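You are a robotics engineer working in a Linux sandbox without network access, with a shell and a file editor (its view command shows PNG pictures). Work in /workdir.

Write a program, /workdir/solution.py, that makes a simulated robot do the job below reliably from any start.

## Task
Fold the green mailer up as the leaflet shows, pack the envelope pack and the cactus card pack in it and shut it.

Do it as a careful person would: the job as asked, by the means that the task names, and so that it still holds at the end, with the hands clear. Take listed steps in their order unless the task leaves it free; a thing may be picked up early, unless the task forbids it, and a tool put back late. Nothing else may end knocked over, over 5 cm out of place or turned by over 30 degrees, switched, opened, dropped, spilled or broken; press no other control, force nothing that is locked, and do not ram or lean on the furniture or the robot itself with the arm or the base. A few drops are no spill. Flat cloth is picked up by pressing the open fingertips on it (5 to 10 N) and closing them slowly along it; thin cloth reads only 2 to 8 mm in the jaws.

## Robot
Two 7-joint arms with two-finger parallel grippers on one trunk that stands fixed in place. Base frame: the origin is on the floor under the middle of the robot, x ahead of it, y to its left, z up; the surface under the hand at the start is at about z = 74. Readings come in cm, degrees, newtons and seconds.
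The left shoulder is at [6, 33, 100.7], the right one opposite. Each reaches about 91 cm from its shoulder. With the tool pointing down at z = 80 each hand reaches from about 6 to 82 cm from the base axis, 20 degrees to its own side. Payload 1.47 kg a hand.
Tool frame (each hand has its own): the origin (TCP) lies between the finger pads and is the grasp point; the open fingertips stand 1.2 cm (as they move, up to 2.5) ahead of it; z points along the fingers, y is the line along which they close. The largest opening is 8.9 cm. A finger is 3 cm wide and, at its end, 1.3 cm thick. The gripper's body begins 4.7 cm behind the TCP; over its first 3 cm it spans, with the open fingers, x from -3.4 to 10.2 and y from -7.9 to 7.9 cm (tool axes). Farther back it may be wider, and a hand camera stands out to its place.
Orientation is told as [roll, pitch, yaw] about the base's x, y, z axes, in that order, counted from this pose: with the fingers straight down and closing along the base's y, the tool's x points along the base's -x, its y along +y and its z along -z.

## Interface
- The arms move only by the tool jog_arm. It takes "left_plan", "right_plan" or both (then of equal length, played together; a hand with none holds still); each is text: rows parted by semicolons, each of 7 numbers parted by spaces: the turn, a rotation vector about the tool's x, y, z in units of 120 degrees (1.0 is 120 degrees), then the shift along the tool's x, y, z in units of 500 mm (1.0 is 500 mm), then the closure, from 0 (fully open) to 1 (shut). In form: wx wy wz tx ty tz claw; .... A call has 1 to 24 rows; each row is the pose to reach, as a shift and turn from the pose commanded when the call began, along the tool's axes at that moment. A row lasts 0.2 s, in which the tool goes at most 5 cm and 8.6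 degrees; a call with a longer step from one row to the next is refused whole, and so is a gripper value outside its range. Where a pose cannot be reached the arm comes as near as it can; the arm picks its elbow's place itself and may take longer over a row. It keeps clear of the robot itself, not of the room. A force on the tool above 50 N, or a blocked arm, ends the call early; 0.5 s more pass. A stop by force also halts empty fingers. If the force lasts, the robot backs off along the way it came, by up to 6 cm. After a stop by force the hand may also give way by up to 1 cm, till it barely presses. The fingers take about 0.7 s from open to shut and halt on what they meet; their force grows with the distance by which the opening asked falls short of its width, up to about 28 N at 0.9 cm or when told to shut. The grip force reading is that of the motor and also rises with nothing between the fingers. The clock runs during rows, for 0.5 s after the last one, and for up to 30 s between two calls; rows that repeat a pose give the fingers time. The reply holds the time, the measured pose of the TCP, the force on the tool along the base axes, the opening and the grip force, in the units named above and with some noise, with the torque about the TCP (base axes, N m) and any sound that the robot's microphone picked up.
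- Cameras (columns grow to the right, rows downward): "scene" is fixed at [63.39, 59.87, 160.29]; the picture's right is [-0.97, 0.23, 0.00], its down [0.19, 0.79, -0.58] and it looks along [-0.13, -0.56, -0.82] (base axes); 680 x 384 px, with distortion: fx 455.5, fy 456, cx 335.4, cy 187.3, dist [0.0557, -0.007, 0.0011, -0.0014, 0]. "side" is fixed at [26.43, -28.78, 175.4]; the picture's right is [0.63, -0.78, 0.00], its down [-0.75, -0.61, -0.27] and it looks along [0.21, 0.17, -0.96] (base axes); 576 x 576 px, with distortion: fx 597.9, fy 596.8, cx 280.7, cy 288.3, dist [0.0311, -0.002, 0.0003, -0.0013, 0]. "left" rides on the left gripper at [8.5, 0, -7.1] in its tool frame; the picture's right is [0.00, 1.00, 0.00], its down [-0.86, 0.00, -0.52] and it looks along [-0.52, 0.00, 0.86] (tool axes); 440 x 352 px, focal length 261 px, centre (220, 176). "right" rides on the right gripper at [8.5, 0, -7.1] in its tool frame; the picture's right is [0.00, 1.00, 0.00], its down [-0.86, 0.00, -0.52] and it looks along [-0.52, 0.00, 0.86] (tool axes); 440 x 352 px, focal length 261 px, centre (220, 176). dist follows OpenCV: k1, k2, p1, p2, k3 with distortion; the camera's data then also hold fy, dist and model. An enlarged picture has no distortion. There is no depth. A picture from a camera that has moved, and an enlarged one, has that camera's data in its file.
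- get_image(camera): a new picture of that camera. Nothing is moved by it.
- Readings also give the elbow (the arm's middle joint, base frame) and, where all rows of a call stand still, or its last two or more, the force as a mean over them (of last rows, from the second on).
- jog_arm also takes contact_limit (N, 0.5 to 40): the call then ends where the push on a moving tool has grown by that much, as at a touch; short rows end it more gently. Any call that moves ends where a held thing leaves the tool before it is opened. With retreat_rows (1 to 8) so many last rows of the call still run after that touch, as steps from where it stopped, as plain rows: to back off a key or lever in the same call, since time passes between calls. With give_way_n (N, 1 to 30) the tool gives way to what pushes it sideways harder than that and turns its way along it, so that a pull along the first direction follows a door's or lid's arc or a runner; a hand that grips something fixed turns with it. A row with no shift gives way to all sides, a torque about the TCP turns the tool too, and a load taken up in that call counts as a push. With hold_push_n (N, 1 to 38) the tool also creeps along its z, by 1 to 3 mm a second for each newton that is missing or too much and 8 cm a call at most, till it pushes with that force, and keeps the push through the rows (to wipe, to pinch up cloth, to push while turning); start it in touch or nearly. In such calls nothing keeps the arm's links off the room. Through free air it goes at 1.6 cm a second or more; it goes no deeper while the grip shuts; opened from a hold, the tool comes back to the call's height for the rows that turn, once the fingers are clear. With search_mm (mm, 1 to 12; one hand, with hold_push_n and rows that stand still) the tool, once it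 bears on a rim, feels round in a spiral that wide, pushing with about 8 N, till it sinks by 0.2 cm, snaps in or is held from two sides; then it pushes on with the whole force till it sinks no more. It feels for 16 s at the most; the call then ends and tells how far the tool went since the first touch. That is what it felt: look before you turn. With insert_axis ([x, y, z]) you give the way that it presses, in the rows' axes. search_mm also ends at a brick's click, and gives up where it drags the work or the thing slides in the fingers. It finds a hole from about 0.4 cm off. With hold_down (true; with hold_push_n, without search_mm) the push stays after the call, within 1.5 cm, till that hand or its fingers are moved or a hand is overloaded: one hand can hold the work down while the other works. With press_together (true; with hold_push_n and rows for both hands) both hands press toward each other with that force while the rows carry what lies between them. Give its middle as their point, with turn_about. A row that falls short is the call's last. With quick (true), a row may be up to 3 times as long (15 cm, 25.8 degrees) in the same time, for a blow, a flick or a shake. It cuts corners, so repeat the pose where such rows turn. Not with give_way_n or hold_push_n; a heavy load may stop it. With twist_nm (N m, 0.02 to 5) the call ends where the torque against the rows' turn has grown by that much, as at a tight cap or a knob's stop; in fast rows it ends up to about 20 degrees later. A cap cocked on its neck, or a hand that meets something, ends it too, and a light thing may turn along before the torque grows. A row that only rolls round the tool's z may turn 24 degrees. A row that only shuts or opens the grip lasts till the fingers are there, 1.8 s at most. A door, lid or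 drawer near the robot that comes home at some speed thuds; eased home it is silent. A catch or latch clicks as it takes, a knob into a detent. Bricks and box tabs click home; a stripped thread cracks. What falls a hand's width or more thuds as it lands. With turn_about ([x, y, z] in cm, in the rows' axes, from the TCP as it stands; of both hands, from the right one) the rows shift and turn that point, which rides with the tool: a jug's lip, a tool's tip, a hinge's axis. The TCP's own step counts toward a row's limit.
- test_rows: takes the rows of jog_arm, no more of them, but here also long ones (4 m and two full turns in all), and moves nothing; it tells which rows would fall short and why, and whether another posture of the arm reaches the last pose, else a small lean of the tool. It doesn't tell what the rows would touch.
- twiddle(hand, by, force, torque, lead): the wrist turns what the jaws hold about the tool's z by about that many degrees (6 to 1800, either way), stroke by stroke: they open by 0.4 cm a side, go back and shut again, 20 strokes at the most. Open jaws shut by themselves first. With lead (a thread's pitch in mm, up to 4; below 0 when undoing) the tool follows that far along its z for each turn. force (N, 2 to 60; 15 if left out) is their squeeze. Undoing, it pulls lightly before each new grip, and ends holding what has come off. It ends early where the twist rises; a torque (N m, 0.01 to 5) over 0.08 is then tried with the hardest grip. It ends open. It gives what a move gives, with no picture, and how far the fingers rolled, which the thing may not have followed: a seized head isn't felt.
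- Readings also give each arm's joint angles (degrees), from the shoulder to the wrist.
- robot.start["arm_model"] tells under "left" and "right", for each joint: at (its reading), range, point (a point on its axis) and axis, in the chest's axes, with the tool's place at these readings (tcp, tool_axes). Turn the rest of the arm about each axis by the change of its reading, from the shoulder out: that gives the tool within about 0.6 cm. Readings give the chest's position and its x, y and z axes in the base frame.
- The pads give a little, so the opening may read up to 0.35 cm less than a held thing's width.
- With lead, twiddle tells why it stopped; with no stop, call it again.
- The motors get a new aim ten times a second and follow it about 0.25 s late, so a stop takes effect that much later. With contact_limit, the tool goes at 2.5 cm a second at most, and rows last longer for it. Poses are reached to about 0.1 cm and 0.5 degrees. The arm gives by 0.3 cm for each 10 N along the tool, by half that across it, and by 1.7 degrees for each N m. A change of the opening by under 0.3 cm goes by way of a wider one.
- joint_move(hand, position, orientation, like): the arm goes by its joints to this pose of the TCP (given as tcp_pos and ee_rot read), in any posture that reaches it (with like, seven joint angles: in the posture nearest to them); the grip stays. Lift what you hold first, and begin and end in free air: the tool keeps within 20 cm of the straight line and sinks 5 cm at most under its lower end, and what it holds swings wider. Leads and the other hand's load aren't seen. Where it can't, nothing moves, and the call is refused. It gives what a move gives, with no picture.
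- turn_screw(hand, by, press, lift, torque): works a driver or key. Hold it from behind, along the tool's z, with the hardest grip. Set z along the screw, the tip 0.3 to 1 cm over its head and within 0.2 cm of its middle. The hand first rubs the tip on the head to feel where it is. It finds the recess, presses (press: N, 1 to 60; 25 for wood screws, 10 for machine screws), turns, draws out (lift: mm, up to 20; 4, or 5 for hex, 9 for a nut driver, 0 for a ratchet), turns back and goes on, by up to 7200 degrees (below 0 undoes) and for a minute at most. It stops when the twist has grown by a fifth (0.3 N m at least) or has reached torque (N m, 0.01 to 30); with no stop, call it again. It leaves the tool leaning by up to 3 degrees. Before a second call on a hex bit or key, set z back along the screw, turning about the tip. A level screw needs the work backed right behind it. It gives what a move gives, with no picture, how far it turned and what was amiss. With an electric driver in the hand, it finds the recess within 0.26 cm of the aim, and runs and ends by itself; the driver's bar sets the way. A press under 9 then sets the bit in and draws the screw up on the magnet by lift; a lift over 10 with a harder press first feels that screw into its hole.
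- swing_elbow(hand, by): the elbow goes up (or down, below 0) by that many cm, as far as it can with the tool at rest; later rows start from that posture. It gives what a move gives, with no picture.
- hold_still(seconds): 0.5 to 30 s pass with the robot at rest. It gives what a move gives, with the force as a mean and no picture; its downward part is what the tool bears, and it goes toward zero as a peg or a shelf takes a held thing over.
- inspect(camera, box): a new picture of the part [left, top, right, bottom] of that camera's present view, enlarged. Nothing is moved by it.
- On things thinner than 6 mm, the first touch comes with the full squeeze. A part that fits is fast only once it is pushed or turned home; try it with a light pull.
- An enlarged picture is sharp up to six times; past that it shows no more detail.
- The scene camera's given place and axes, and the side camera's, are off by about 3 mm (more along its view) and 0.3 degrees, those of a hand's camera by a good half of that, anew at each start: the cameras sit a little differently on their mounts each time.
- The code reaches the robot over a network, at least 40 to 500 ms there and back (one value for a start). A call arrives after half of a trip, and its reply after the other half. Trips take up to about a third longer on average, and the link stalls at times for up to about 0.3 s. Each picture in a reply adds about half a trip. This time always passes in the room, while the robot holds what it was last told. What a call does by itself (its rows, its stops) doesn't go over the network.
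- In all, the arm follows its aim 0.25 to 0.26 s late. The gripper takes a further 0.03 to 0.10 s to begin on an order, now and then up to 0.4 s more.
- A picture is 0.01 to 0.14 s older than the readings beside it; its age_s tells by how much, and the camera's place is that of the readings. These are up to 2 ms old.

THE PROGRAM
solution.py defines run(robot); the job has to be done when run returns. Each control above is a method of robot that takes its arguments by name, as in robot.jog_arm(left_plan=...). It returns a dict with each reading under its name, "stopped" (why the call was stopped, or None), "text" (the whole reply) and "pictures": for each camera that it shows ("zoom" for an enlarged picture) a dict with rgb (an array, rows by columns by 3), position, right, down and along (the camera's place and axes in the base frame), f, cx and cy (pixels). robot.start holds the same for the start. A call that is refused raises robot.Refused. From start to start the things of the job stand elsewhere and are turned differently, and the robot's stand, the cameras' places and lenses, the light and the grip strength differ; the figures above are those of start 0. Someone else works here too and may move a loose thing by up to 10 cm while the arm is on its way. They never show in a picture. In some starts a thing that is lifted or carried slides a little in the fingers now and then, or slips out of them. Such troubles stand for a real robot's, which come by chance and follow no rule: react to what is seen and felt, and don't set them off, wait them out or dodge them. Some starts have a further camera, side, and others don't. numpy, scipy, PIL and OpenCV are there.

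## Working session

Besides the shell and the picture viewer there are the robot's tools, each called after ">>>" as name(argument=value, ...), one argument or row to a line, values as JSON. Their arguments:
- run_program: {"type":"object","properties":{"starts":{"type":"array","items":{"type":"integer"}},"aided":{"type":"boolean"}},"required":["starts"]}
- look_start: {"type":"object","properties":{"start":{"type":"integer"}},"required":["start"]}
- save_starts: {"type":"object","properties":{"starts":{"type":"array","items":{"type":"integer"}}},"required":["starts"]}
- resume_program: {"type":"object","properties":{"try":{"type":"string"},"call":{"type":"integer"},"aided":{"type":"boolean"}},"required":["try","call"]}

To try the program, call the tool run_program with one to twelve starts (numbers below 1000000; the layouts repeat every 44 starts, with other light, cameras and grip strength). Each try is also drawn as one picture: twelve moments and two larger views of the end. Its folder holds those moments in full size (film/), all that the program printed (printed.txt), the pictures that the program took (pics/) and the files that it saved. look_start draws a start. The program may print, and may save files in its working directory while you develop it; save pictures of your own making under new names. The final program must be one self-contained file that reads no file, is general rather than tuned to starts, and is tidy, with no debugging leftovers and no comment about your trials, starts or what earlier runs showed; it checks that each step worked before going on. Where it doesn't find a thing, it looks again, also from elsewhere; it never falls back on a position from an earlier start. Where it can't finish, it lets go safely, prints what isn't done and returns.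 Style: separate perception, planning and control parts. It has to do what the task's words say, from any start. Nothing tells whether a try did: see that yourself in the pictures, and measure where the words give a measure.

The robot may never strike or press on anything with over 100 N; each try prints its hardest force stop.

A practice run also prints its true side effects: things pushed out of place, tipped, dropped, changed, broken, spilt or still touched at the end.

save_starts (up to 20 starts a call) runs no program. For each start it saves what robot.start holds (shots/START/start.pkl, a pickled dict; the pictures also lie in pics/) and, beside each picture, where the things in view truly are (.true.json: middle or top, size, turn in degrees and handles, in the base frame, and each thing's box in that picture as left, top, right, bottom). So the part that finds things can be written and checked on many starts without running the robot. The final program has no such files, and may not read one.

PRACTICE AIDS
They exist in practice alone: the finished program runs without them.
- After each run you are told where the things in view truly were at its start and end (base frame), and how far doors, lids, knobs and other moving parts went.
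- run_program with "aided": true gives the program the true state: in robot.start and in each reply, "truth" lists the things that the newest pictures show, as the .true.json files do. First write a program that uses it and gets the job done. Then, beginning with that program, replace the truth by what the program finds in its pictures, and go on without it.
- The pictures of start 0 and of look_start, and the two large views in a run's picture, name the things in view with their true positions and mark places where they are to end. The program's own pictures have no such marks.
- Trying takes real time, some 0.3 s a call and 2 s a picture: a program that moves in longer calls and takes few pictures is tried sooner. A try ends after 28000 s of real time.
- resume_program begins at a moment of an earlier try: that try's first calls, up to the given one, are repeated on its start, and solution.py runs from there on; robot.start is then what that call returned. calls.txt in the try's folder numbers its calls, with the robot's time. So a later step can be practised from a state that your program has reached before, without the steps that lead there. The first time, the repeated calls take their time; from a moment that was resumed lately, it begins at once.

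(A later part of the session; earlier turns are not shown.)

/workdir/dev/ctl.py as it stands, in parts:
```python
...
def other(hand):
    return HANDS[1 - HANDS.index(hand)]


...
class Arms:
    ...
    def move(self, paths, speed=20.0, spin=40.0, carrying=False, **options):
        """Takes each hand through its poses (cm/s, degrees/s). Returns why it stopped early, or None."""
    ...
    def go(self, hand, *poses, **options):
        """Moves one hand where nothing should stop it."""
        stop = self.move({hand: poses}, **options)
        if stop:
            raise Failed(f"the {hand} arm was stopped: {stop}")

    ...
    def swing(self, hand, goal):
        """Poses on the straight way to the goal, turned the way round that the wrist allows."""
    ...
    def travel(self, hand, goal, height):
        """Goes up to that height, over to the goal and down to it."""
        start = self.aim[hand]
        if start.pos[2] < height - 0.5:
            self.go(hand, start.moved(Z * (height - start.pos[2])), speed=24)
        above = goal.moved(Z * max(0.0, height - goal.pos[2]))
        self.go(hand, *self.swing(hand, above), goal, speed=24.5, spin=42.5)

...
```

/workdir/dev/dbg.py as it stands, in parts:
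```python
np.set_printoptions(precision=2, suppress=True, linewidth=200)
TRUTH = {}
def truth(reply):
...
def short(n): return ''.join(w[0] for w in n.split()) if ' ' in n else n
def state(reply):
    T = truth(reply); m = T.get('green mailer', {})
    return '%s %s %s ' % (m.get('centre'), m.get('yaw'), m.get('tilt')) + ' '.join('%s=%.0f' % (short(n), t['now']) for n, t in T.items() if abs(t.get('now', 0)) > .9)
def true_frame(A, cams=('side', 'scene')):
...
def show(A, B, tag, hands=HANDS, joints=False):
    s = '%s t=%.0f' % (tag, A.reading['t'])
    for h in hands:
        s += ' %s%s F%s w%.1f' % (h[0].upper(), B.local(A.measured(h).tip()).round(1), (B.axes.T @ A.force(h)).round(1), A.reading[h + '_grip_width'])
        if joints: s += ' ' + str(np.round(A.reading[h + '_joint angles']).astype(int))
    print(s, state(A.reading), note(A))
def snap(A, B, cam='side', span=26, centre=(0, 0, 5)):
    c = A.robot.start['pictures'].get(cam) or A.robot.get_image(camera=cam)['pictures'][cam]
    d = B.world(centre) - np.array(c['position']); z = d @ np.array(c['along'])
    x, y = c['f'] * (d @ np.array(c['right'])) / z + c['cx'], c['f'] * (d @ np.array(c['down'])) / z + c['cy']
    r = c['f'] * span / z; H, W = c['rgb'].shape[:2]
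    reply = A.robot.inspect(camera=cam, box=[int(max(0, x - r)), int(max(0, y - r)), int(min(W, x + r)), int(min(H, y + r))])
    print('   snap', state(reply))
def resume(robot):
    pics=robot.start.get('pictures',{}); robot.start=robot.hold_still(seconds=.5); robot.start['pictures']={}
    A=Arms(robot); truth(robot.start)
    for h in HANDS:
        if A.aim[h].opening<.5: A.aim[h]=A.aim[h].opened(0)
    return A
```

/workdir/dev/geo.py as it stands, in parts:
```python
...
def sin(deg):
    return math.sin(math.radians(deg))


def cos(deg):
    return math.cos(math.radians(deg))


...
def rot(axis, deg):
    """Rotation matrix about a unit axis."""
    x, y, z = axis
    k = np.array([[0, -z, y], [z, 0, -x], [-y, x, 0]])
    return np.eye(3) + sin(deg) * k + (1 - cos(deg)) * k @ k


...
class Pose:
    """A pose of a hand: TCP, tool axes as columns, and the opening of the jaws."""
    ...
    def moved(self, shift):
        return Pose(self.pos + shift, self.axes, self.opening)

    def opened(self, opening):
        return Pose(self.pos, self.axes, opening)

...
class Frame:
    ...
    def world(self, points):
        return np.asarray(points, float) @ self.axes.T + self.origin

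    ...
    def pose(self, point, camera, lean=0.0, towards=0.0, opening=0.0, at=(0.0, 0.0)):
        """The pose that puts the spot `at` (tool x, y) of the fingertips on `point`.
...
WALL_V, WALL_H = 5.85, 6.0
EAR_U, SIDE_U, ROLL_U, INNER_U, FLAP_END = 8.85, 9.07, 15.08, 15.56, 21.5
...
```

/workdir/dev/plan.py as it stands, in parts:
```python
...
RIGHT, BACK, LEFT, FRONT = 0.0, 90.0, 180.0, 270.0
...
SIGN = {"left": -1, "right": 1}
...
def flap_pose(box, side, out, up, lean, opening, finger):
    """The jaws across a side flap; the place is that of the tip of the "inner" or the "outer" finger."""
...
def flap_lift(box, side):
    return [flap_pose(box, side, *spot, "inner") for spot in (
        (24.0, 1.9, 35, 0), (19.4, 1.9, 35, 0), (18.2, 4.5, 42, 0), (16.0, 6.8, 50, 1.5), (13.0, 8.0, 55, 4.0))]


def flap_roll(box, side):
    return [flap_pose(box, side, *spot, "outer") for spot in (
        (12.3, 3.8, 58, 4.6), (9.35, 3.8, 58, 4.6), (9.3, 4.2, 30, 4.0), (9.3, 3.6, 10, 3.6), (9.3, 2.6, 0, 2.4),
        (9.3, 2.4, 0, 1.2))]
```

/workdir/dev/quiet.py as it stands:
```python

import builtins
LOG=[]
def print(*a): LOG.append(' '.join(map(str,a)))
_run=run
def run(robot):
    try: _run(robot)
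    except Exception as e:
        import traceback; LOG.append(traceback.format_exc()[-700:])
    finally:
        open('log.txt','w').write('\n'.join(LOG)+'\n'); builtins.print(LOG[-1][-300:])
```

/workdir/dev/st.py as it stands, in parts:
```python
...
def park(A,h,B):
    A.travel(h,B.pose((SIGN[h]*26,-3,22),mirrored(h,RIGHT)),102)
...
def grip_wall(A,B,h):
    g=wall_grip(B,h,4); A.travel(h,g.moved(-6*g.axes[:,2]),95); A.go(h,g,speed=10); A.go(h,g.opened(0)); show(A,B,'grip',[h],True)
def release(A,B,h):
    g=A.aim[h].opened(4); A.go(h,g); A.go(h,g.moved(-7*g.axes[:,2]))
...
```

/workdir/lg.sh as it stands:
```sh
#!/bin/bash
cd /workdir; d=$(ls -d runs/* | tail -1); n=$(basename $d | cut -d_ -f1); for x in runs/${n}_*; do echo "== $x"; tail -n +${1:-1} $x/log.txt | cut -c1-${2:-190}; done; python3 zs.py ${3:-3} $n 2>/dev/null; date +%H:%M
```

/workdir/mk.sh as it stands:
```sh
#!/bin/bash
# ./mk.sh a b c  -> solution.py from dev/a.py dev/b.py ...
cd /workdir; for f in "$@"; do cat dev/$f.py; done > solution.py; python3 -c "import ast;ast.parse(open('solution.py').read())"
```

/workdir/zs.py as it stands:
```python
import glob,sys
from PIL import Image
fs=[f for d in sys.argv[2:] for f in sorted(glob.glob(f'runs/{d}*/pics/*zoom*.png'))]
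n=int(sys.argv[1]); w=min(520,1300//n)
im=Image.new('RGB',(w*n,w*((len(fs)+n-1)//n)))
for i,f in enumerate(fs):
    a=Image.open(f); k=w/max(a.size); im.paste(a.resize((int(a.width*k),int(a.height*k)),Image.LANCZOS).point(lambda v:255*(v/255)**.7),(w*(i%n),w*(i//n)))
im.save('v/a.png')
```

>>> resume_program(
  try="027_start10",
  call=126,
  aided=true,
)

```text
start 10: the program ran to its end; ended at 275 s after 26 calls; force stops 0; side effects: mailer front is still touched; picture: runs/029_start10/film.png
truly, at the start (base frame, cm): green mailer middle [43.7, 13.9, 74.1], turned -79.0 degrees; envelope pack middle [49.0, -15.3, 74.8], turned -35.0 degrees; green mailer inside top [44.1, 14.0, 74.2], turned -79.0 degrees; cactus card pack middle [37.1, -19.8, 74.9], turned -63.0 degrees; mailer leaflet middle [73.9, -19.0, 87.3], turned -90.0 degrees; green mailer front wall middle [35.1, 12.1, 74.1], turned to 0.0 degrees (shut 90.0, open 0.0); green mailer right inner wall middle [47.4, -4.3, 74.1], turned to 0.0 degrees (shut 90.0, open 0.0); green mailer left front ear middle [32.9, 23.4, 74.1], turned to -0.0 degrees (shut 90.0, open 0.0); green mailer right front ear middle [37.5, 0.9, 74.1], turned to -0.0 degrees (shut 90.0, open 0.0); green mailer left outer wall middle [41.3, 25.7, 74.1], turned to -0.0 degrees (shut 90.0, open 0.0); green mailer right outer wall middle [46.1, 2.0, 74.1], turned to -0.0 degrees (shut 90.0, open 0.0); green mailer right wall top middle [46.8, -1.1, 74.1], turned to 0.0 degrees (shut 90.0, open 0.0); green mailer back wall middle [52.4, 15.6, 74.1], turned to -0.0 degrees (shut 90.0, open 0.0); green mailer left wall top middle [40.6, 28.9, 74.1], turned to 0.0 degrees (shut 90.0, open 0.0); green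 mailer left back ear middle [49.9, 26.8, 74.1], turned to 0.0 degrees (shut 90.0, open 0.0); green mailer left inner wall middle [40.0, 32.0, 74.1], turned to 0.0 degrees (shut 90.0, open 0.0)
truly, at the end (base frame, cm): green mailer middle [42.2, 21.9, 74.1], turned -90.0 degrees; envelope pack middle [47.3, -19.3, 74.8], turned 8.0 degrees; green mailer inside top [42.6, 21.9, 74.2], turned -90.0 degrees; cactus card pack middle [35.6, -20.8, 74.9], turned -43.0 degrees; green mailer front wall middle [36.4, 21.9, 77.1], turned to 90.5 degrees (shut 90.0, open 0.0); green mailer left front ear middle [38.9, 31.1, 76.9], turned to 81.0 degrees (shut 90.0, open 0.0); green mailer right front ear middle [38.9, 12.4, 76.9], turned to 74.5 degrees (shut 90.0, open 0.0); green mailer left outer wall middle [42.1, 34.0, 74.1], turned to 0.5 degrees (shut 90.0, open 0.0); green mailer right inner wall middle [42.3, 7.2, 77.8], turned to 22.1 degrees (shut 90.0, open 0.0); green mailer left back ear middle [46.6, 31.4, 77.6], turned to 75.5 degrees (shut 90.0, open 0.0); green mailer right back ear middle [46.9, 12.0, 77.6], turned to 65.9 degrees (shut 90.0, open 0.0); green mailer left wall top middle [42.1, 37.2, 74.2], turned to 0.6 degrees (shut 90.0, open 0.0); green mailer right outer wall middle [42.3, 9.8, 74.3], turned to 2.9 degrees (shut 90.0, open 0.0); green mailer back wall middle [49.1, 21.9, 76.9], turned to 69.6 degrees (shut 90.0, open 0.0); green mailer right lid wing middle [52.8, 11.5, 85.1], turned to 0.3 degrees (shut 90.0, open 0.0); green mailer right wall top middle [42.3, 6.8, 74.6], turned to 74.9 degrees (shut 90.0, open 0.0)
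truly, parts that move: green mailer front wall turns from 90 (shut) to 0 (open) degrees: 0 at the start, 0 to 0 on the way, 0 at the end; green mailer right inner wall turns from 90 (shut) to 0 (open) degrees: 0 at the start, 0 to 0 on the way, 0 at the end; green mailer left front ear turns from 90 (shut) to 0 (open) degrees: -0 at the start, -0 to -0 on the way, -0 at the end; green mailer right front ear turns from 90 (shut) to 0 (open) degrees: -0 at the start, -0 to -0 on the way, -0 at the end; green mailer left outer wall turns from 90 (shut) to 0 (open) degrees: -0 at the start, -0 to -0 on the way, -0 at the end; green mailer right outer wall turns from 90 (shut) to 0 (open) degrees: -0 at the start, -0 to -0 on the way, -0 at the end; green mailer right wall top turns from 90 (shut) to 0 (open) degrees: 0 at the start, 0 to 0 on the way, 0 at the end; green mailer back wall turns from 90 (shut) to 0 (open) degrees: -0 at the start, -0 to -0 on the way, -0 at the end
   snap [42.2, 21.9, 74.1] -90.0 0 fw=90 lfe=81 rfe=74 riw=22 lbe=76 rbe=66 row=3 bw=70 rwt=75
```

```bash
cd /workdir; ./lg.sh
```

```text
== runs/029_start10
slid t=250 L[-3.6 -5.8  3.2] F[1.1 0.2 4. ] w0.2 R[29.8 -3.9 16.6] F[-0.4  0.1 -1.2] w0.0 [42.0, 22.2, 74.1] -90.0 0 fw=90 lfe=81 lbe=76 bw=71 rfe=74 lid=-6 rbe=66 
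rocked t=257 L[-4.  -5.8  4.3] F[ 1.  -0.4  0.4] w0.2 R[24.7 -2.5  1.5] F[ 0.5 -0.4 -0.4] w0.0 [42.0, 22.5, 75.0] -90.0 5 fw=89 lfe=81 low=5 lbe=76 bw=70 rfe=74 lid=-6 
under t=259 R[20.2 -2.5  1.7] F[ 4.6 -0.2  1. ] w0.0 [42.0, 22.8, 74.9] -90.0 4 riw=21 fw=89 lfe=81 rwt=17 row=-13 low=4 lbe=76 rfe=74 bw=70 rbe=66 
down t=260 L[-3.4 -5.5  3.5] F[-2.7  0.1  5.3] w0.2 R[18.8 -2.7  4. ] F[ 1.7 -1.  -0.1] w0.0 [42.2, 22.1, 74.1] -89.0 0 riw=28 fw=90 lfe=81 rwt=22 row=8 rfe=75 lbe=76 rbe=66 bw=70 
flap t=261 R[16.9 -2.6  5.7] F[ 0.7  0.1 -1.2] w1.5 [42.3, 22.1, 74.1] -89.0 0 fw=90 riw=29 lfe=81 rwt=47 row=10 rfe=75 lbe=76 rbe=66 bw=70 
flap t=262 R[14.6 -2.5  5.9] F[0.8 0.5 0.1] w4.0 [42.3, 22.1, 74.1] -89.0 0 riw=26 fw=90 lfe=81 rwt=60 rfe=74 row=2 rbe=66 lbe=76 bw=70 
flap t=264 R[11.  -2.6  5.7] F[0.3 0.1 1.6] w4.6 [42.3, 22.1, 74.1] -89.0 0 riw=28 rfe=74 fw=90 lfe=81 rwt=109 row=3 rbe=76 lbe=76 bw=70 
flap t=265 R[ 8.2 -2.6  5.8] F[-0.2  0.1  0. ] w4.6 [42.3, 22.1, 74.1] -89.0 0 rfe=87 fw=90 lfe=81 riw=28 row=3 rbe=88 rwt=128 lbe=76 bw=70 
flap t=266 R[ 7.7 -2.6  5.3] F[0.2 0.8 1.3] w4.1 [42.3, 22.1, 74.1] -89.0 0 rfe=85 fw=90 lfe=81 riw=25 rbe=84 row=4 rwt=123 lbe=76 bw=70 
flap t=268 R[ 7.6 -2.6  3.8] F[-0.1 -0.3  0.2] w3.5 [42.3, 22.0, 74.1] -89.0 0 rfe=86 fw=90 lfe=81 riw=26 rbe=84 rwt=126 lbe=76 bw=70 
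flap t=269 R[ 7.8 -2.6  2.6] F[-1.8 -0.2  1. ] w2.3 [42.2, 22.0, 74.1] -89.0 0 rfe=96 fw=90 lfe=81 riw=28 rbe=88 rwt=131 lbe=76 bw=70 
flap t=270 R[ 8.7 -2.5  2.5] F[-2.2  0.2  2.4] w1.2 [42.2, 22.0, 74.1] -89.0 0 rfe=99 fw=90 riw=28 lfe=81 rbe=89 rwt=133 lbe=76 bw=70 
   snap [42.2, 22.0, 74.1] -89.0 0 rfe=99 fw=90 riw=28 lfe=81 rbe=89 rwt=133 lbe=76 bw=70
pinch t=272 L[-3.3 -5.6  3.4] F[-1.3  0.3  6.2] w0.2 R[ 9.  -2.5  2.5] F[ 3.  -1.1  4.6] w0.2 [42.3, 22.1, 74.1] -89.0 0 rfe=91 fw=90 riw=46 lfe=81 rbe=88 rwt=116 lbe=76 bw=70 
off t=275 R[ 8.7 -2.8 10.4] F[-0.5  0.2 -0.7] w3.0 [42.2, 21.9, 74.1] -90.0 0 fw=90 lfe=81 rfe=74 riw=22 lbe=76 rbe=66 row=3 bw=70 rwt=75 
   snap [42.2, 21.9, 74.1] -90.0 0 fw=90 lfe=81 rfe=74 riw=22 lbe=76 rbe=66 row=3 bw=70 rwt=75
09:03
```

```bash
cd /workdir
cat > dev/e12.py <<'E'
def tipped(box,pose,angle):
    foot,turn=box.world((0,WALL_V,0)),rot(box.axes[:,0],-angle)
    return Pose(foot+turn@(pose.pos-foot),turn@pose.axes,pose.opening)
def roll(A,B,h,start):
    for p in flap_lift(B,h)[start:]+flap_roll(B,h):
        A.go(h,p,speed=6,spin=30); show(A,B,'flap',[h])
    snap(A,B,span=14)
    A.go(h,flap_pose(B,h,9.05,2.4,0,0.5,'outer').opened(0)); show(A,B,'pinch')
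    A.go(h,A.aim[h].opened(3)); A.go(h,A.aim[h].moved(Z*8)); show(A,B,'off',[h])
    snap(A,B,span=14)
def flap_side(A,B,h):
    o=other(h); g=A.aim[o]; lift=[p.moved(B.axes@(0,-1,0)) for p in flap_lift(B,h)]
    A.travel(h,lift[0].moved(Z*5),92); A.go(h,lift[0],speed=8)
    A.go(o,*[tipped(B,g,a) for a in (10,20,32)],speed=8,spin=25); show(A,B,'tipped')
    A.go(h,lift[1],speed=8); show(A,B,'under',[h])
    A.move({h:[lift[1],lift[1],lift[2]],o:[tipped(B,g,a) for a in (20,10,0)]},speed=8,spin=25); show(A,B,'down')
    roll(A,B,h,3)
def flap_front(A,B,h):
    o=other(h); g=A.aim[o]; s=SIGN[h]
    fp=lambda u,v,w:B.pose((s*u,v,w),FRONT,50,FRONT,at=(-1.5,0))
    A.travel(h,fp(14,-9,2.6),92)
    A.go(o,*[tipped(B,g,a) for a in (10,20,30)],speed=8,spin=25); show(A,B,'tipped')
    A.go(h,fp(14,-3.3,2.6),speed=8); show(A,B,'under',[h])
    A.move({h:[fp(14,-3.3,2.6),fp(14,-3.5,2.6),fp(13.7,-4,2.8)],o:[tipped(B,g,a) for a in (20,10,0)]},speed=8,spin=25); show(A,B,'down')
    for u,w in ((12.2,3.8),(10.2,4.2)):
        A.go(h,fp(u,-4,w),speed=6); show(A,B,'up',[h])
    A.go(h,fp(15,-4,2.8),fp(17,-9,3),speed=8); show(A,B,'off',[h])
    A.go(h,*A.swing(h,flap_pose(B,h,21,5,42,0,'inner').moved(B.axes@(0,-7,0))),flap_pose(B,h,21,5,42,0,'inner'))
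    roll(A,B,h,3)
def run(robot):
    A=resume(robot)
    A.go('right',A.aim['right'].moved(Z*5))
    A.go('left',A.aim['left'].moved((-2,14,0)),speed=10)
    B=true_frame(A); show(A,B,'slid')
    flap_side(A,B,'right')
    park(A,'right',B); release(A,B,'left'); park(A,'left',B); B=true_frame(A); grip_wall(A,B,'right'); B=true_frame(A)
    flap_front(A,B,'left')
E
./mk.sh geo ctl plan dbg st walls e12 quiet
```

```text
(no output)
```

>>> resume_program(
  try="027_start10",
  call=126,
  aided=true,
)

```text
start 10: the program ran to its end; ended at 295 s after 37 calls; force stops 0; side effects: mailer front is still touched; picture: runs/030_start10/film.png
truly, at the start (base frame, cm): green mailer middle [43.7, 13.9, 74.1], turned -79.0 degrees; envelope pack middle [49.0, -15.3, 74.8], turned -35.0 degrees; green mailer inside top [44.1, 14.0, 74.2], turned -79.0 degrees; cactus card pack middle [37.1, -19.8, 74.9], turned -63.0 degrees; mailer leaflet middle [73.9, -19.0, 87.3], turned -90.0 degrees; green mailer front wall middle [35.1, 12.1, 74.1], turned to 0.0 degrees (shut 90.0, open 0.0); green mailer right inner wall middle [47.4, -4.3, 74.1], turned to 0.0 degrees (shut 90.0, open 0.0); green mailer left front ear middle [32.9, 23.4, 74.1], turned to -0.0 degrees (shut 90.0, open 0.0); green mailer right front ear middle [37.5, 0.9, 74.1], turned to -0.0 degrees (shut 90.0, open 0.0); green mailer left outer wall middle [41.3, 25.7, 74.1], turned to -0.0 degrees (shut 90.0, open 0.0); green mailer right outer wall middle [46.1, 2.0, 74.1], turned to -0.0 degrees (shut 90.0, open 0.0); green mailer right wall top middle [46.8, -1.1, 74.1], turned to 0.0 degrees (shut 90.0, open 0.0); green mailer back wall middle [52.4, 15.6, 74.1], turned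 to -0.0 degrees (shut 90.0, open 0.0); green mailer left wall top middle [40.6, 28.9, 74.1], turned to 0.0 degrees (shut 90.0, open 0.0); green mailer left back ear middle [49.9, 26.8, 74.1], turned to 0.0 degrees (shut 90.0, open 0.0); green mailer left inner wall middle [40.0, 32.0, 74.1], turned to 0.0 degrees (shut 90.0, open 0.0)
truly, at the end (base frame, cm): green mailer middle [39.2, 20.2, 74.1], turned -89.0 degrees; envelope pack middle [47.3, -19.3, 74.8], turned 8.0 degrees; green mailer inside top [39.6, 20.2, 74.2], turned -89.0 degrees; cactus card pack middle [35.6, -20.8, 74.9], turned -43.0 degrees; green mailer right front ear middle [35.9, 10.6, 76.9], turned to 74.4 degrees (shut 90.0, open 0.0); green mailer front wall middle [33.3, 20.1, 77.1], turned to 89.9 degrees (shut 90.0, open 0.0); green mailer right outer wall middle [39.3, 8.1, 74.2], turned to 2.0 degrees (shut 90.0, open 0.0); green mailer right inner wall middle [39.4, 5.0, 77.7], turned to 5.7 degrees (shut 90.0, open 0.0); green mailer right back ear middle [44.3, 10.3, 77.7], turned to 65.8 degrees (shut 90.0, open 0.0); green mailer right wall top middle [39.4, 5.1, 74.6], turned to 82.3 degrees (shut 90.0, open 0.0); green mailer back wall middle [46.4, 20.2, 76.8], turned to 64.2 degrees (shut 90.0, open 0.0); green mailer left front ear middle [35.8, 29.4, 76.9], turned to 81.0 degrees (shut 90.0, open 0.0); green mailer left back ear middle [43.9, 29.7, 77.8], turned to 75.4 degrees (shut 90.0, open 0.0); green mailer lid middle [50.7, 20.3, 84.4], turned to -6.0 degrees (shut 90.0, open 0.0); green mailer right lid wing middle [50.9, 9.8, 84.5], turned to 0.3 degrees (shut 90.0, open 0.0); green mailer left outer wall middle [39.1, 32.3, 74.1], turned to 0.2 degrees (shut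 90.0, open 0.0)
truly, parts that move: green mailer front wall turns from 90 (shut) to 0 (open) degrees: 0 at the start, 0 to 0 on the way, 0 at the end; green mailer right inner wall turns from 90 (shut) to 0 (open) degrees: 0 at the start, 0 to 0 on the way, 0 at the end; green mailer left front ear turns from 90 (shut) to 0 (open) degrees: -0 at the start, -0 to -0 on the way, -0 at the end; green mailer right front ear turns from 90 (shut) to 0 (open) degrees: -0 at the start, -0 to -0 on the way, -0 at the end; green mailer left outer wall turns from 90 (shut) to 0 (open) degrees: -0 at the start, -0 to -0 on the way, -0 at the end; green mailer right outer wall turns from 90 (shut) to 0 (open) degrees: -0 at the start, -0 to -0 on the way, -0 at the end; green mailer right wall top turns from 90 (shut) to 0 (open) degrees: 0 at the start, 0 to 0 on the way, 0 at the end; green mailer back wall turns from 90 (shut) to 0 (open) degrees: -0 at the start, -0 to -0 on the way, -0 at the end
l
    self.go(hand, *self.swing(hand, above), goal, speed=24.5, spin=42.5)
    ~~~~~~~^^^^^^^^^^^^^^^^^^^^^^^^^^^^^^^^^^^^^^^^^^^^^^^^^^^^^^^^^^^^^
  File "solution.py", line 225, in go
    raise Failed(f"the {hand} arm was stopped: {stop}")
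<run_path>.Failed: the left arm was stopped: out of reach
```

```bash
cd /workdir; ./lg.sh 1 210 4
```

```text
== runs/030_start10
slid t=250 L[-3.6 -5.8  3.2] F[0.7 0.4 4.3] w0.2 R[27.7 -0.9 16.6] F[-0.3  0.2 -1.2] w0.0 [39.0, 20.1, 74.1] -90.0 0 fw=90 lfe=81 lbe=76 bw=71 rfe=74 lid=-6 rbe=66 
tipped t=258 L[-3.4 -2.6  8.9] F[-0.3  0.2  1.2] w0.2 R[24.6 -3.6  1.4] F[ 0.3  0.8 -0.9] w0.0 [39.8, 20.0, 77.1] -89.0 31 fw=91 lfe=81 lbe=76 bw=65 rfe=74 rbe=66 
under t=259 R[20.  -3.6  1.6] F[ 2.4 -0.9  0.4] w0.0 [39.8, 20.1, 77.1] -89.0 31 fw=91 lfe=81 row=2 lbe=76 rfe=74 bw=65 rbe=66 
down t=261 L[-3.6 -5.3  3.5] F[-2.3  0.9  3.7] w0.2 R[18.5 -3.7  4.1] F[ 0.7 -0.8 -1.3] w0.0 [39.7, 20.3, 74.1] -89.0 0 fw=89 lfe=81 riw=14 rwt=23 row=14 rfe=75 lbe=76 bw=64 rbe=66 
flap t=262 R[17.  -2.6  5.8] F[ 1.2 -0.3 -0.5] w1.5 [39.6, 20.3, 74.1] -89.0 0 fw=89 riw=13 lfe=81 rwt=58 row=11 rfe=75 lbe=76 rbe=66 bw=64 
flap t=263 R[14.5 -2.6  5.9] F[ 0.2  0.4 -0.1] w4.0 [39.4, 20.2, 74.1] -90.0 0 riw=12 fw=90 lfe=81 rwt=68 rfe=74 row=4 rbe=66 lbe=76 bw=64 
flap t=265 R[11.  -2.6  5.8] F[ 1.1 -0.3  1.1] w4.6 [39.3, 20.2, 74.1] -90.0 0 riw=14 fw=90 rfe=74 lfe=81 rwt=120 row=5 rbe=76 lbe=76 bw=64 
flap t=266 R[ 8.2 -2.6  5.7] F[ 0.5 -1.1 -0.1] w4.6 [39.3, 20.2, 74.1] -90.0 0 rfe=87 fw=90 lfe=81 riw=13 row=3 rwt=140 rbe=88 lbe=76 bw=65 
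flap t=268 R[ 7.6 -2.6  5.2] F[ 0.1  0.3 -0.2] w4.0 [39.3, 20.2, 74.1] -90.0 0 rfe=82 fw=90 lfe=81 riw=11 row=2 rbe=84 rwt=135 lbe=76 bw=65 
flap t=270 R[ 7.5 -2.5  3.9] F[-1.1 -0.7  0.3] w3.6 [39.3, 20.1, 74.1] -90.0 0 rfe=86 fw=90 lfe=81 riw=12 rbe=84 rwt=137 lbe=76 bw=65 
flap t=271 R[ 8.  -2.5  2.8] F[-1.7 -0.5  0.7] w2.4 [39.3, 20.1, 74.1] -90.0 0 rfe=95 fw=90 lfe=81 riw=13 rbe=88 rwt=144 lbe=76 bw=65 
flap t=272 R[ 8.6 -2.6  2.4] F[-2.   0.8  1.9] w1.3 [39.3, 20.1, 74.1] -90.0 0 rfe=98 fw=90 riw=13 lfe=81 rbe=89 rwt=146 lbe=76 bw=65 
   snap [39.3, 20.1, 74.1] -90.0 0 rfe=98 fw=90 riw=13 lfe=81 rbe=89 rwt=146 lbe=76 bw=65
pinch t=274 L[-3.6 -5.4  3.4] F[1.  0.4 3.9] w0.2 R[ 8.7 -2.6  2.7] F[-0.4  0.4  6.5] w0.2 [39.3, 20.1, 74.1] -90.0 0 rfe=91 fw=90 riw=17 lfe=81 rbe=89 rwt=142 lbe=76 bw=65 
off t=276 R[ 8.8 -2.8 10.2] F[ 0.3 -0.6 -0.7] w3.0 [39.3, 20.1, 74.1] -90.0 0 fw=90 lfe=81 rfe=74 riw=6 lbe=76 rbe=66 row=2 bw=65 rwt=82 
   snap [39.3, 20.1, 74.1] -90.0 0 fw=90 lfe=81 rfe=74 riw=6 lbe=76 rbe=66 row=2 bw=65 rwt=82
grip t=292 R[ 4.4 -6.   3.1] F[0.1 0.1 0.1] w0.2 [ 44  23  16 127  40  11 109] [39.2, 20.2, 74.1] -89.0 0 rfe=74 fw=90 row=2 riw=6 rbe=66 rwt=82 bw=64 lfe=81 lbe=75 lid=-6 
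Traceback (most recent call last):
  File "solution.py", line 611, in run
    try: _run(robot)
         ~~~~^^^^^^^
  File "solution.py", line 604, in run
    flap_front(A,B,'left')
    ~~~~~~~~~~^^^^^^^^^^^^
  File "solution.py", line 588, in flap_front
    A.travel(h,fp(14,-9,2.6),92)
    ~~~~~~~~^^^^^^^^^^^^^^^^^^^^
  File "solution.py", line 291, in travel
    self.go(hand, *self.swing(hand, above), goal, speed=24.5, spin=42.5)
    ~~~~~~~^^^^^^^^^^^^^^^^^^^^^^^^^^^^^^^^^^^^^^^^^^^^^^^^^^^^^^^^^^^^^
  File "solution.py", line 225, in go
    raise Failed(f"the {hand} arm was stopped: {stop}")
<run_path>.Failed: the left arm was stopped: out of reach

09:07
```

```bash
cd /workdir
cat > dev/e12.py <<'E'
def tipped(box,pose,angle):
    foot,turn=box.world((0,WALL_V,0)),rot(box.axes[:,0],-angle)
    return Pose(foot+turn@(pose.pos-foot),turn@pose.axes,pose.opening)
def flap(A,B,h):
    o=other(h); g=A.aim[o]; T=30
    fp=lambda u,w,lean=58,op=0,t=T:tipped(B,flap_pose(B,h,u,w,lean,op,'inner'),t)
    A.travel(h,fp(24.5,3,t=0),92)
    A.move({o:[tipped(B,g,a) for a in (10,20,T)],h:[fp(24.5,w,t=t) for w,t in ((2,10),(.5,20),(-1.6,T))]},speed=8,spin=25); show(A,B,'tipped')
    for s in ((19.6,-1.6),(19.1,1),(18.2,2.7),(16.8,3.7),(15.6,-.9),(13.2,-.9)):
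        A.go(h,fp(*s),speed=8); show(A,B,'under',[h])
    A.move({h:[fp(13.4,1,t=20),fp(13.2,2.3,t=10),fp(12.8,3.4,t=0)],o:[tipped(B,g,a) for a in (20,10,0)]},speed=8,spin=25); show(A,B,'down')
    for s in ((11.5,4.5),(10.2,5),(10.2,6.6,58,2)):
        A.go(h,fp(*s,t=0),speed=6); show(A,B,'up',[h])
    for p in [flap_pose(B,h,11,3.8,58,4.6,'outer')]+flap_roll(B,h)[1:]:
        A.go(h,p,speed=6,spin=30); show(A,B,'flap',[h])
    snap(A,B,span=14)
    A.go(h,flap_pose(B,h,9.05,2.4,0,0.5,'outer').opened(0)); show(A,B,'pinch')
    A.go(h,A.aim[h].opened(3)); A.go(h,A.aim[h].moved(Z*8)); show(A,B,'off',[h])
    snap(A,B,span=14)
def run(robot):
    A=resume(robot)
    A.go('right',A.aim['right'].moved(Z*5))
    A.go('left',A.aim['left'].moved((-2,14,0.1)),speed=10)
    B=true_frame(A); show(A,B,'slid')
    flap(A,B,'right')
    park(A,'right',B); release(A,B,'left'); park(A,'left',B); B=true_frame(A); grip_wall(A,B,'right'); B=true_frame(A)
    flap(A,B,'left')
E
python3 - <<'E'
s=open('/workdir/dev/dbg.py').read()
s=s.replace("""    return '%s %s %s ' % (m.get('centre'), m.get('yaw'), m.get('tilt')) + ' '.join('%s=%.0f' % (short(n), t['now']) for n, t in T.items() if abs(t.get('now', 0)) > .9)""",
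"""    out = ''
    p = (m.get('centre'), m.get('yaw'), m.get('tilt'))
    if m and (SEEN.get('p') is None or np.abs(np.r_[p[0], p[1] / 5, p[2] / 5] - SEEN['p']).max() > .25):
        SEEN['p'] = np.r_[p[0], p[1] / 5, p[2] / 5]; out = '%s %s %s ' % p
    for n, t in T.items():
        if 'now' in t and abs(t['now'] - SEEN.get(n, 0)) > 1.5: SEEN[n] = t['now']; out += '%s=%.0f ' % (short(n), t['now'])
    return out""").replace("TRUTH = {}","TRUTH, SEEN = {}, {}")
open('/workdir/dev/dbg.py','w').write(s)
E
./mk.sh geo ctl plan dbg st walls e12 quiet
```

```text
(no output)
```

>>> resume_program(
  try="027_start10",
  call=126,
  aided=true,
)

```text
start 10: the program ran to its end; ended at 323 s after 68 calls; force stops 0; side effects: mailer front is still touched; mailer left inner is still touched; picture: runs/031_start10/film.png
truly, at the start (base frame, cm): green mailer middle [43.7, 13.9, 74.1], turned -79.0 degrees; envelope pack middle [49.0, -15.3, 74.8], turned -35.0 degrees; green mailer inside top [44.1, 14.0, 74.2], turned -79.0 degrees; cactus card pack middle [37.1, -19.8, 74.9], turned -63.0 degrees; mailer leaflet middle [73.9, -19.0, 87.3], turned -90.0 degrees; green mailer front wall middle [35.1, 12.1, 74.1], turned to 0.0 degrees (shut 90.0, open 0.0); green mailer right inner wall middle [47.4, -4.3, 74.1], turned to 0.0 degrees (shut 90.0, open 0.0); green mailer left front ear middle [32.9, 23.4, 74.1], turned to -0.0 degrees (shut 90.0, open 0.0); green mailer right front ear middle [37.5, 0.9, 74.1], turned to -0.0 degrees (shut 90.0, open 0.0); green mailer left outer wall middle [41.3, 25.7, 74.1], turned to -0.0 degrees (shut 90.0, open 0.0); green mailer right outer wall middle [46.1, 2.0, 74.1], turned to -0.0 degrees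 (shut 90.0, open 0.0); green mailer right wall top middle [46.8, -1.1, 74.1], turned to 0.0 degrees (shut 90.0, open 0.0); green mailer back wall middle [52.4, 15.6, 74.1], turned to -0.0 degrees (shut 90.0, open 0.0); green mailer left wall top middle [40.6, 28.9, 74.1], turned to 0.0 degrees (shut 90.0, open 0.0); green mailer left back ear middle [49.9, 26.8, 74.1], turned to 0.0 degrees (shut 90.0, open 0.0); green mailer left inner wall middle [40.0, 32.0, 74.1], turned to 0.0 degrees (shut 90.0, open 0.0)
truly, at the end (base frame, cm): green mailer middle [39.1, 20.3, 74.1], turned -90.0 degrees; envelope pack middle [47.3, -19.3, 74.8], turned 8.0 degrees; green mailer inside top [39.6, 20.3, 74.2], turned -90.0 degrees; cactus card pack middle [35.6, -20.8, 74.9], turned -43.0 degrees; green mailer right front ear middle [35.9, 11.3, 77.0], turned to 87.0 degrees (shut 90.0, open 0.0); green mailer front wall middle [33.3, 20.3, 77.1], turned to 89.9 degrees (shut 90.0, open 0.0); green mailer left inner wall middle [39.1, 31.5, 82.1], turned to 45.2 degrees (shut 90.0, open 0.0); green mailer left wall top middle [39.1, 32.8, 79.3], turned to 17.6 degrees (shut 90.0, open 0.0); green mailer right outer wall middle [39.2, 9.1, 76.2], turned to 45.0 degrees (shut 90.0, open 0.0); green mailer left front ear middle [35.8, 29.2, 77.0], turned to 88.6 degrees (shut 90.0, open 0.0); green mailer right wall top middle [39.2, 6.9, 78.6], turned to 16.0 degrees (shut 90.0, open 0.0); green mailer right inner wall middle [39.2, 7.2, 81.7], turned to 37.4 degrees (shut 90.0, open 0.0); green mailer left outer wall middle [39.1, 31.1, 76.6], turned to 56.0 degrees (shut 90.0, open 0.0); green mailer left back ear middle [44.0, 29.8, 77.8], turned to 75.7 degrees (shut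 90.0, open 0.0); green mailer right back ear middle [44.3, 10.4, 77.7], turned to 65.6 degrees (shut 90.0, open 0.0); green mailer back wall middle [46.4, 20.4, 76.8], turned to 62.3 degrees (shut 90.0, open 0.0)
truly, parts that move: green mailer front wall turns from 90 (shut) to 0 (open) degrees: 0 at the start, 0 to 0 on the way, 0 at the end; green mailer right inner wall turns from 90 (shut) to 0 (open) degrees: 0 at the start, 0 to 0 on the way, 0 at the end; green mailer left front ear turns from 90 (shut) to 0 (open) degrees: -0 at the start, -0 to -0 on the way, -0 at the end; green mailer right front ear turns from 90 (shut) to 0 (open) degrees: -0 at the start, -0 to -0 on the way, -0 at the end; green mailer left outer wall turns from 90 (shut) to 0 (open) degrees: -0 at the start, -0 to -0 on the way, -0 at the end; green mailer right outer wall turns from 90 (shut) to 0 (open) degrees: -0 at the start, -0 to -0 on the way, -0 at the end; green mailer right wall top turns from 90 (shut) to 0 (open) degrees: 0 at the start, 0 to 0 on the way, 0 at the end; green mailer back wall turns from 90 (shut) to 0 (open) degrees: -0 at the start, -0 to -0 on the way, -0 at the end
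   snap
```

```bash
cd /workdir; ./lg.sh 1 210 4
```

```text
== runs/031_start10
slid t=250 L[-3.5 -5.8  3.2] F[-0.5  1.  -0.2] w0.2 R[27.7 -0.9 16.6] F[0.5 0.1 0.2] w0.0 [39.0, 20.1, 74.1] -90.0 0 fw=90 lfe=81 lbe=76 bw=71 rfe=74 lid=-6 rbe=66  
tipped t=257 L[-3.5 -2.6  8.7] F[-0.6  0.1 -0.8] w0.2 R[25.  -2.7  2.5] F[-0.4 -1.1  0.1] w0.0 [39.8, 20.2, 77.0] -89.0 30 bw=65  
under t=258 R[19.9 -2.5  2.5] F[ 0.1  0.3 -0.2] w0.0 row=2  
under t=259 R[19.5 -1.2  4.7] F[ 0.8 -1.1 -0.4] w0.0 riw=6 rwt=6 row=8  
under t=260 R[18.6 -0.4  6.1] F[ 0.7 -0.7  0.2] w0.0 riw=12 rwt=13 row=11  
under t=261 R[17.1  0.2  7. ] F[ 1.6 -0.8 -0.6] w0.0 riw=14 rwt=32  
under t=262 R[16.2 -2.1  3.1] F[6.  0.5 4.4] w0.0 [40.0, 20.4, 77.2] -90.0 27 fw=92 row=-3 low=-5  
under t=263 R[14.6 -1.7  3.1] F[26.   0.8  8.6] w0.0 [40.4, 21.4, 77.4] -91.0 25 riw=3 rwt=50 row=-0 low=-3  
down t=265 L[-3.9 -5.6  3.9] F[-14.1   1.    8.5] w0.2 R[13.7 -2.1  3.2] F[13.9  4.  10.9] w0.0 [39.4, 20.9, 74.6] -89.0 3 riw=-10 rwt=20 row=41 rfe=88  
up t=266 R[11.9 -2.3  4.2] F[3.6 2.1 6.8] w0.0 [39.2, 20.5, 74.5] -89.0 2 rwt=-25 row=75 rbe=82  
up t=267 R[10.7 -2.5  4.5] F[2.2 2.3 4.8] w0.0 riw=-11 rwt=-35 row=88 rbe=88  
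up t=268 R[11.1 -2.6  5.1] F[ 0.7 -0.9 -4.4] w1.8 [39.1, 20.0, 74.6] -90.0 2 rwt=-23 row=81 rbe=85 low=-1  
flap t=270 R[10.3 -2.3  5.4] F[10.3  0.2 -4.2] w4.2 [39.3, 20.0, 75.2] -89.0 6 rfe=98 row=91 rwt=-27 riw=-22 rbe=90 low=6  
flap t=270 R[ 9.2 -2.1  5.5] F[27.6  2.5  0.6] w4.2 [39.5, 20.6, 75.2] -89.0 6 rwt=-4 riw=-47 rfe=157 rbe=92  
flap t=273 R[ 7.5 -2.5  5.3] F[3.6 1.2 1.3] w4.2 [38.9, 20.5, 74.2] -89.0 1 rwt=39 riw=-4 rfe=108 rbe=96 low=1  
flap t=274 R[ 7.5 -2.6  4.2] F[ 3.  -0.4  4.2] w4.0 rwt=32 riw=37 rfe=101  
flap t=275 R[ 7.9 -2.3  3.7] F[ 6.7 -0.4 15.5] w3.4 rwt=26 rfe=110 riw=59 fw=91 rbe=94  
flap t=276 R[ 8.2 -2.4  3.5] F[ 0.5 -0.3 15.1] w3.4 rfe=90 riw=64 row=89 rbe=90  
   snap 
pinch t=277 L[-3.5 -6.   3.3] F[-3.9 -1.9 -0.7] w0.2 R[ 8.3 -2.3  3.4] F[ 1.9 -0.1 13.4] w3.5 rwt=23 riw=67  
off t=280 R[ 8.9 -2.5 10.2] F[-0.4 -0.4 -1. ] w3.0 riw=39 rwt=17 row=58 rbe=72  
   snap row=56 
grip t=294 R[ 4.4 -5.7  3.2] F[-0.5  0.4  1.8] w0.2 [ 50  23  11 126  46  12 106] rfe=87 row=46 riw=42 rbe=66 bw=62  
tipped t=300 L[-25.   -2.6   2.3] F[0.1 0.5 0.4] w0.0 R[ 4.3 -2.5  8.5] F[-0.2 -0.2  0.6] w0.2 [40.0, 20.5, 77.0] -90.0 29 riw=38  
under t=302 L[-19.9  -2.6   2.3] F[-0.9  0.2 -0.4] w0.0  
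under t=303 L[-19.4  -1.3   4.6] F[-1.3 -0.5  0.1] w0.0 liw=5 lwt=5 low=10  
under t=304 L[-18.6  -0.5   6.1] F[-0.3  0.2 -0.7] w0.0 liw=8 lwt=9 low=14  
under t=305 L[-17.1   0.1   6.8] F[-1.2 -0.5 -0.2] w0.0 fw=89 low=23  
under t=306 L[-16.3  -1.9   3.2] F[-6.3  1.   4.3] w0.0 [40.1, 20.2, 76.9] -89.0 27 liw=24 lwt=20 fw=92 low=1  
under t=307 L[-15.   -1.7   3.1] F[-21.7   1.2   7.3] w0.0 [40.5, 19.5, 76.9] -88.0 26 liw=31  
down t=308 L[-14.1  -2.3   3.2] F[-12.2   3.9   8.4] w0.0 R[ 5.  -5.4  3.3] F[16.  -0.8  8.2] w0.2 [39.6, 19.8, 74.4] -90.0 2 liw=4 lwt=8 low=39 lfe=88  
up t=310 L[-12.2  -2.5   4.2] F[-4.3  1.9  7.5] w0.0 [39.4, 20.2, 74.3] -89.0 1 liw=-17 lwt=-19 low=73 lbe=81  
up t=310 L[-10.7  -2.5   4.6] F[-2.4  2.8  6.1] w0.0 liw=-20 lwt=-31 low=89 lbe=89  
up t=311 L[-11.2  -2.8   5.1] F[-0.3  0.1 -4.2] w1.8 [39.2, 20.8, 74.6] -89.0 1 liw=-15 lwt=-21 low=84 lbe=86  
flap t=312 L[-10.3  -2.5   5.7] F[-9.1 -0.  -3.6] w4.3 [39.5, 20.8, 75.3] -90.0 7 lfe=104 low=91 liw=-28 lbe=91  
flap t=313 L[-9.5 -2.2  5.8] F[-21.2   1.    0.1] w4.3 [39.7, 20.2, 75.3] -90.0 7 lwt=-6 liw=-44 lfe=148  
flap t=316 L[-7.6 -2.6  5.4] F[-3.5  0.6  1.9] w4.3 [39.2, 20.1, 74.3] -90.0 1 lwt=38 liw=-2 lfe=111 lbe=96  
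flap t=317 L[-7.7 -2.6  4.1] F[-3.4  1.7  3.8] w4.0 lwt=31 lfe=108 liw=38 fw=90  
flap t=318 L[-8.1 -2.4  3.3] F[-4.6 -1.3 13.9] w3.4 lfe=100 lwt=20 liw=71 lbe=93  
flap t=319 L[-8.4 -2.4  3.2] F[ 2.3 -1.3 13.2] w3.5 lfe=90 lwt=15 liw=80 lbe=90  
   snap 
pinch t=320 L[-8.4 -2.2  3. ] F[ 2.7  0.5 11.3] w3.5 R[ 4.4 -5.8  3. ] F[2.6 0.3 2. ] w0.2 lwt=14 liw=82  
off t=323 L[-8.6 -2.7 10. ] F[-0.3 -0.4  0.3] w3.1 liw=45 lwt=18 low=56 lbe=76  
   snap 
09:12
```

View /workdir/v/a.png

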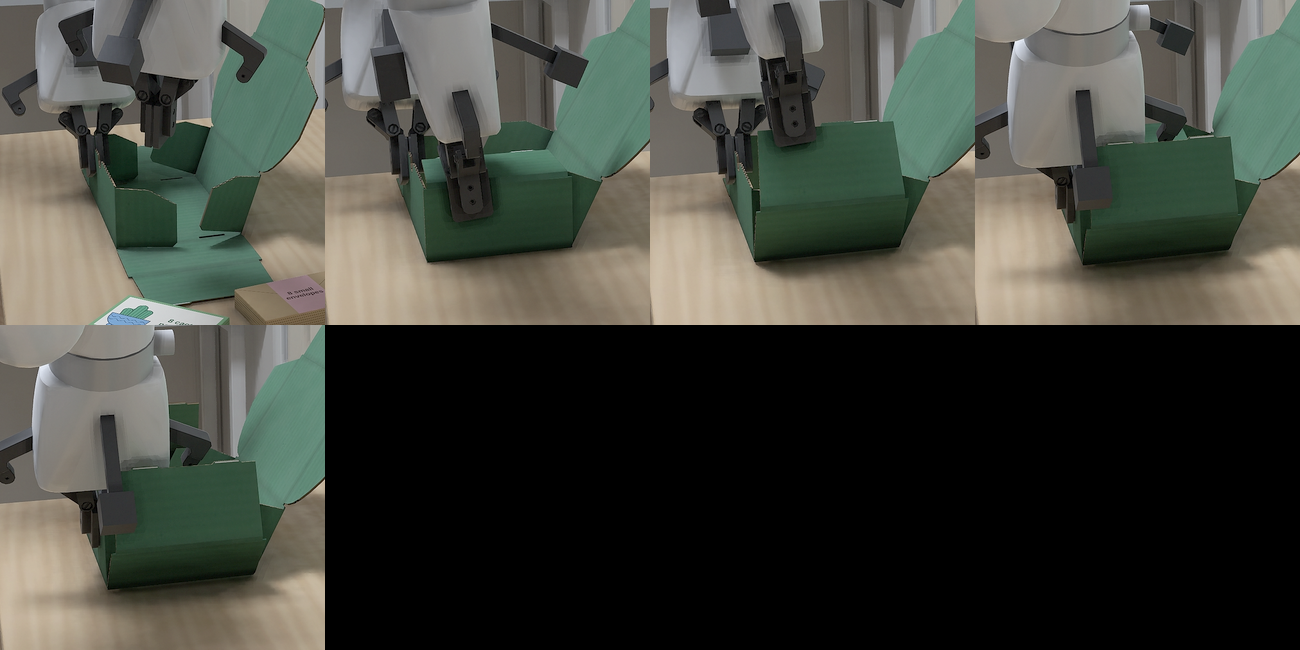

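```bash
cd /workdir
python3 - <<'E'
s=open('/workdir/dev/e12.py').read()
a=s.index("    for s in ((19.6,-1.6)"); b=s.index("    snap(A,B,span=14)")
s=s[:a]+"""    for s in ((17.4,-1.8),(17.2,.6)):
        A.go(h,fp(*s),speed=8); show(A,B,'under',[h])
    arc=lambda a,op=0,t=0:fp(SIDE_U+8.15*cos(a),8.15*sin(a),58,op,t)
    A.move({h:[arc(12,t=20),arc(20,t=10),arc(28)],o:[tipped(B,g,a) for a in (20,10,0)]},speed=8,spin=25); show(A,B,'down')
    for s in ((40,0),(55,.5),(70,2),(83,3.6),(95,4.6)):
        A.go(h,arc(*s),speed=6); show(A,B,'up',[h])
    for p in flap_roll(B,h)[1:]:
        A.go(h,p,speed=6,spin=30); show(A,B,'flap',[h])
"""+s[b:]
s=s.replace("(-1.6,T)","(-1.8,T)")
open('/workdir/dev/e12.py','w').write(s)
E
./mk.sh geo ctl plan dbg st walls e12 quiet
```

```text
(no output)
```

>>> resume_program(
  try="027_start10",
  call=126,
  aided=true,
)

```text
start 10: the program ran to its end; ended at 322 s after 63 calls; force stops 0; side effects: mailer front is still touched; mailer right inner is still touched; mailer left inner is still touched; picture: runs/032_start10/film.png
truly, at the start (base frame, cm): green mailer middle [43.7, 13.9, 74.1], turned -79.0 degrees; envelope pack middle [49.0, -15.3, 74.8], turned -35.0 degrees; green mailer inside top [44.1, 14.0, 74.2], turned -79.0 degrees; cactus card pack middle [37.1, -19.8, 74.9], turned -63.0 degrees; mailer leaflet middle [73.9, -19.0, 87.3], turned -90.0 degrees; green mailer front wall middle [35.1, 12.1, 74.1], turned to 0.0 degrees (shut 90.0, open 0.0); green mailer right inner wall middle [47.4, -4.3, 74.1], turned to 0.0 degrees (shut 90.0, open 0.0); green mailer left front ear middle [32.9, 23.4, 74.1], turned to -0.0 degrees (shut 90.0, open 0.0); green mailer right front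 ear middle [37.5, 0.9, 74.1], turned to -0.0 degrees (shut 90.0, open 0.0); green mailer left outer wall middle [41.3, 25.7, 74.1], turned to -0.0 degrees (shut 90.0, open 0.0); green mailer right outer wall middle [46.1, 2.0, 74.1], turned to -0.0 degrees (shut 90.0, open 0.0); green mailer right wall top middle [46.8, -1.1, 74.1], turned to 0.0 degrees (shut 90.0, open 0.0); green mailer back wall middle [52.4, 15.6, 74.1], turned to -0.0 degrees (shut 90.0, open 0.0); green mailer left wall top middle [40.6, 28.9, 74.1], turned to 0.0 degrees (shut 90.0, open 0.0); green mailer left back ear middle [49.9, 26.8, 74.1], turned to 0.0 degrees (shut 90.0, open 0.0); green mailer left inner wall middle [40.0, 32.0, 74.1], turned to 0.0 degrees (shut 90.0, open 0.0)
truly, at the end (base frame, cm): green mailer middle [39.0, 20.2, 74.1], turned -89.0 degrees; envelope pack middle [47.3, -19.3, 74.8], turned 8.0 degrees; green mailer inside top [39.4, 20.2, 74.2], turned -89.0 degrees; cactus card pack middle [35.6, -20.8, 74.9], turned -43.0 degrees; green mailer right front ear middle [35.8, 11.2, 76.9], turned to 87.1 degrees (shut 90.0, open 0.0); green mailer front wall middle [33.1, 20.1, 77.1], turned to 89.9 degrees (shut 90.0, open 0.0); green mailer left inner wall middle [38.9, 31.3, 82.1], turned to 47.1 degrees (shut 90.0, open 0.0); green mailer right outer wall middle [39.1, 9.0, 76.3], turned to 46.1 degrees (shut 90.0, open 0.0); green mailer left wall top middle [38.9, 32.7, 79.3], turned to 15.3 degrees (shut 90.0, open 0.0); green mailer right inner wall middle [39.1, 7.6, 81.6], turned to 47.4 degrees (shut 90.0, open 0.0); green mailer left front ear middle [35.6, 29.1, 77.0], turned to 87.8 degrees (shut 90.0, open 0.0); green mailer right wall top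 middle [39.1, 6.8, 78.6], turned to 15.2 degrees (shut 90.0, open 0.0); green mailer left outer wall middle [38.9, 30.9, 76.6], turned to 56.2 degrees (shut 90.0, open 0.0); green mailer right back ear middle [44.2, 10.3, 77.7], turned to 65.6 degrees (shut 90.0, open 0.0); green mailer left back ear middle [43.8, 29.7, 77.8], turned to 75.8 degrees (shut 90.0, open 0.0); green mailer back wall middle [46.2, 20.2, 76.8], turned to 62.5 degrees (shut 90.0, open 0.0)
truly, parts that move: green mailer front wall turns from 90 (shut) to 0 (open) degrees: 0 at the start, 0 to 0 on the way, 0 at the end; green mailer right inner wall turns from 90 (shut) to 0 (open) degrees: 0 at the start, 0 to 0 on the way, 0 at the end; green mailer left front ear turns from 90 (shut) to 0 (open) degrees: -0 at the start, -0 to -0 on the way, -0 at the end; green mailer right front ear turns from 90 (shut) to 0 (open) degrees: -0 at the start, -0 to -0 on the way, -0 at the end; green mailer left outer wall turns from 90 (shut) to 0 (open) degrees: -0 at the start, -0 to -0 on the way, -0 at the end; green mailer right outer wall turns from 90 (shut) to 0 (open) degrees: -0 at the start, -0 to -0 on the way, -0 at the end; green mailer right wall top turns from 90 (shut) to 0 (open) degrees: 0 at the start, 0 to 0 on the way, 0 at the end; green mailer back wall turns from 90 (shut) to 0 (open) degrees: -0 at the start, -0 to -0 on the way, -0 at the end
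   snap
```

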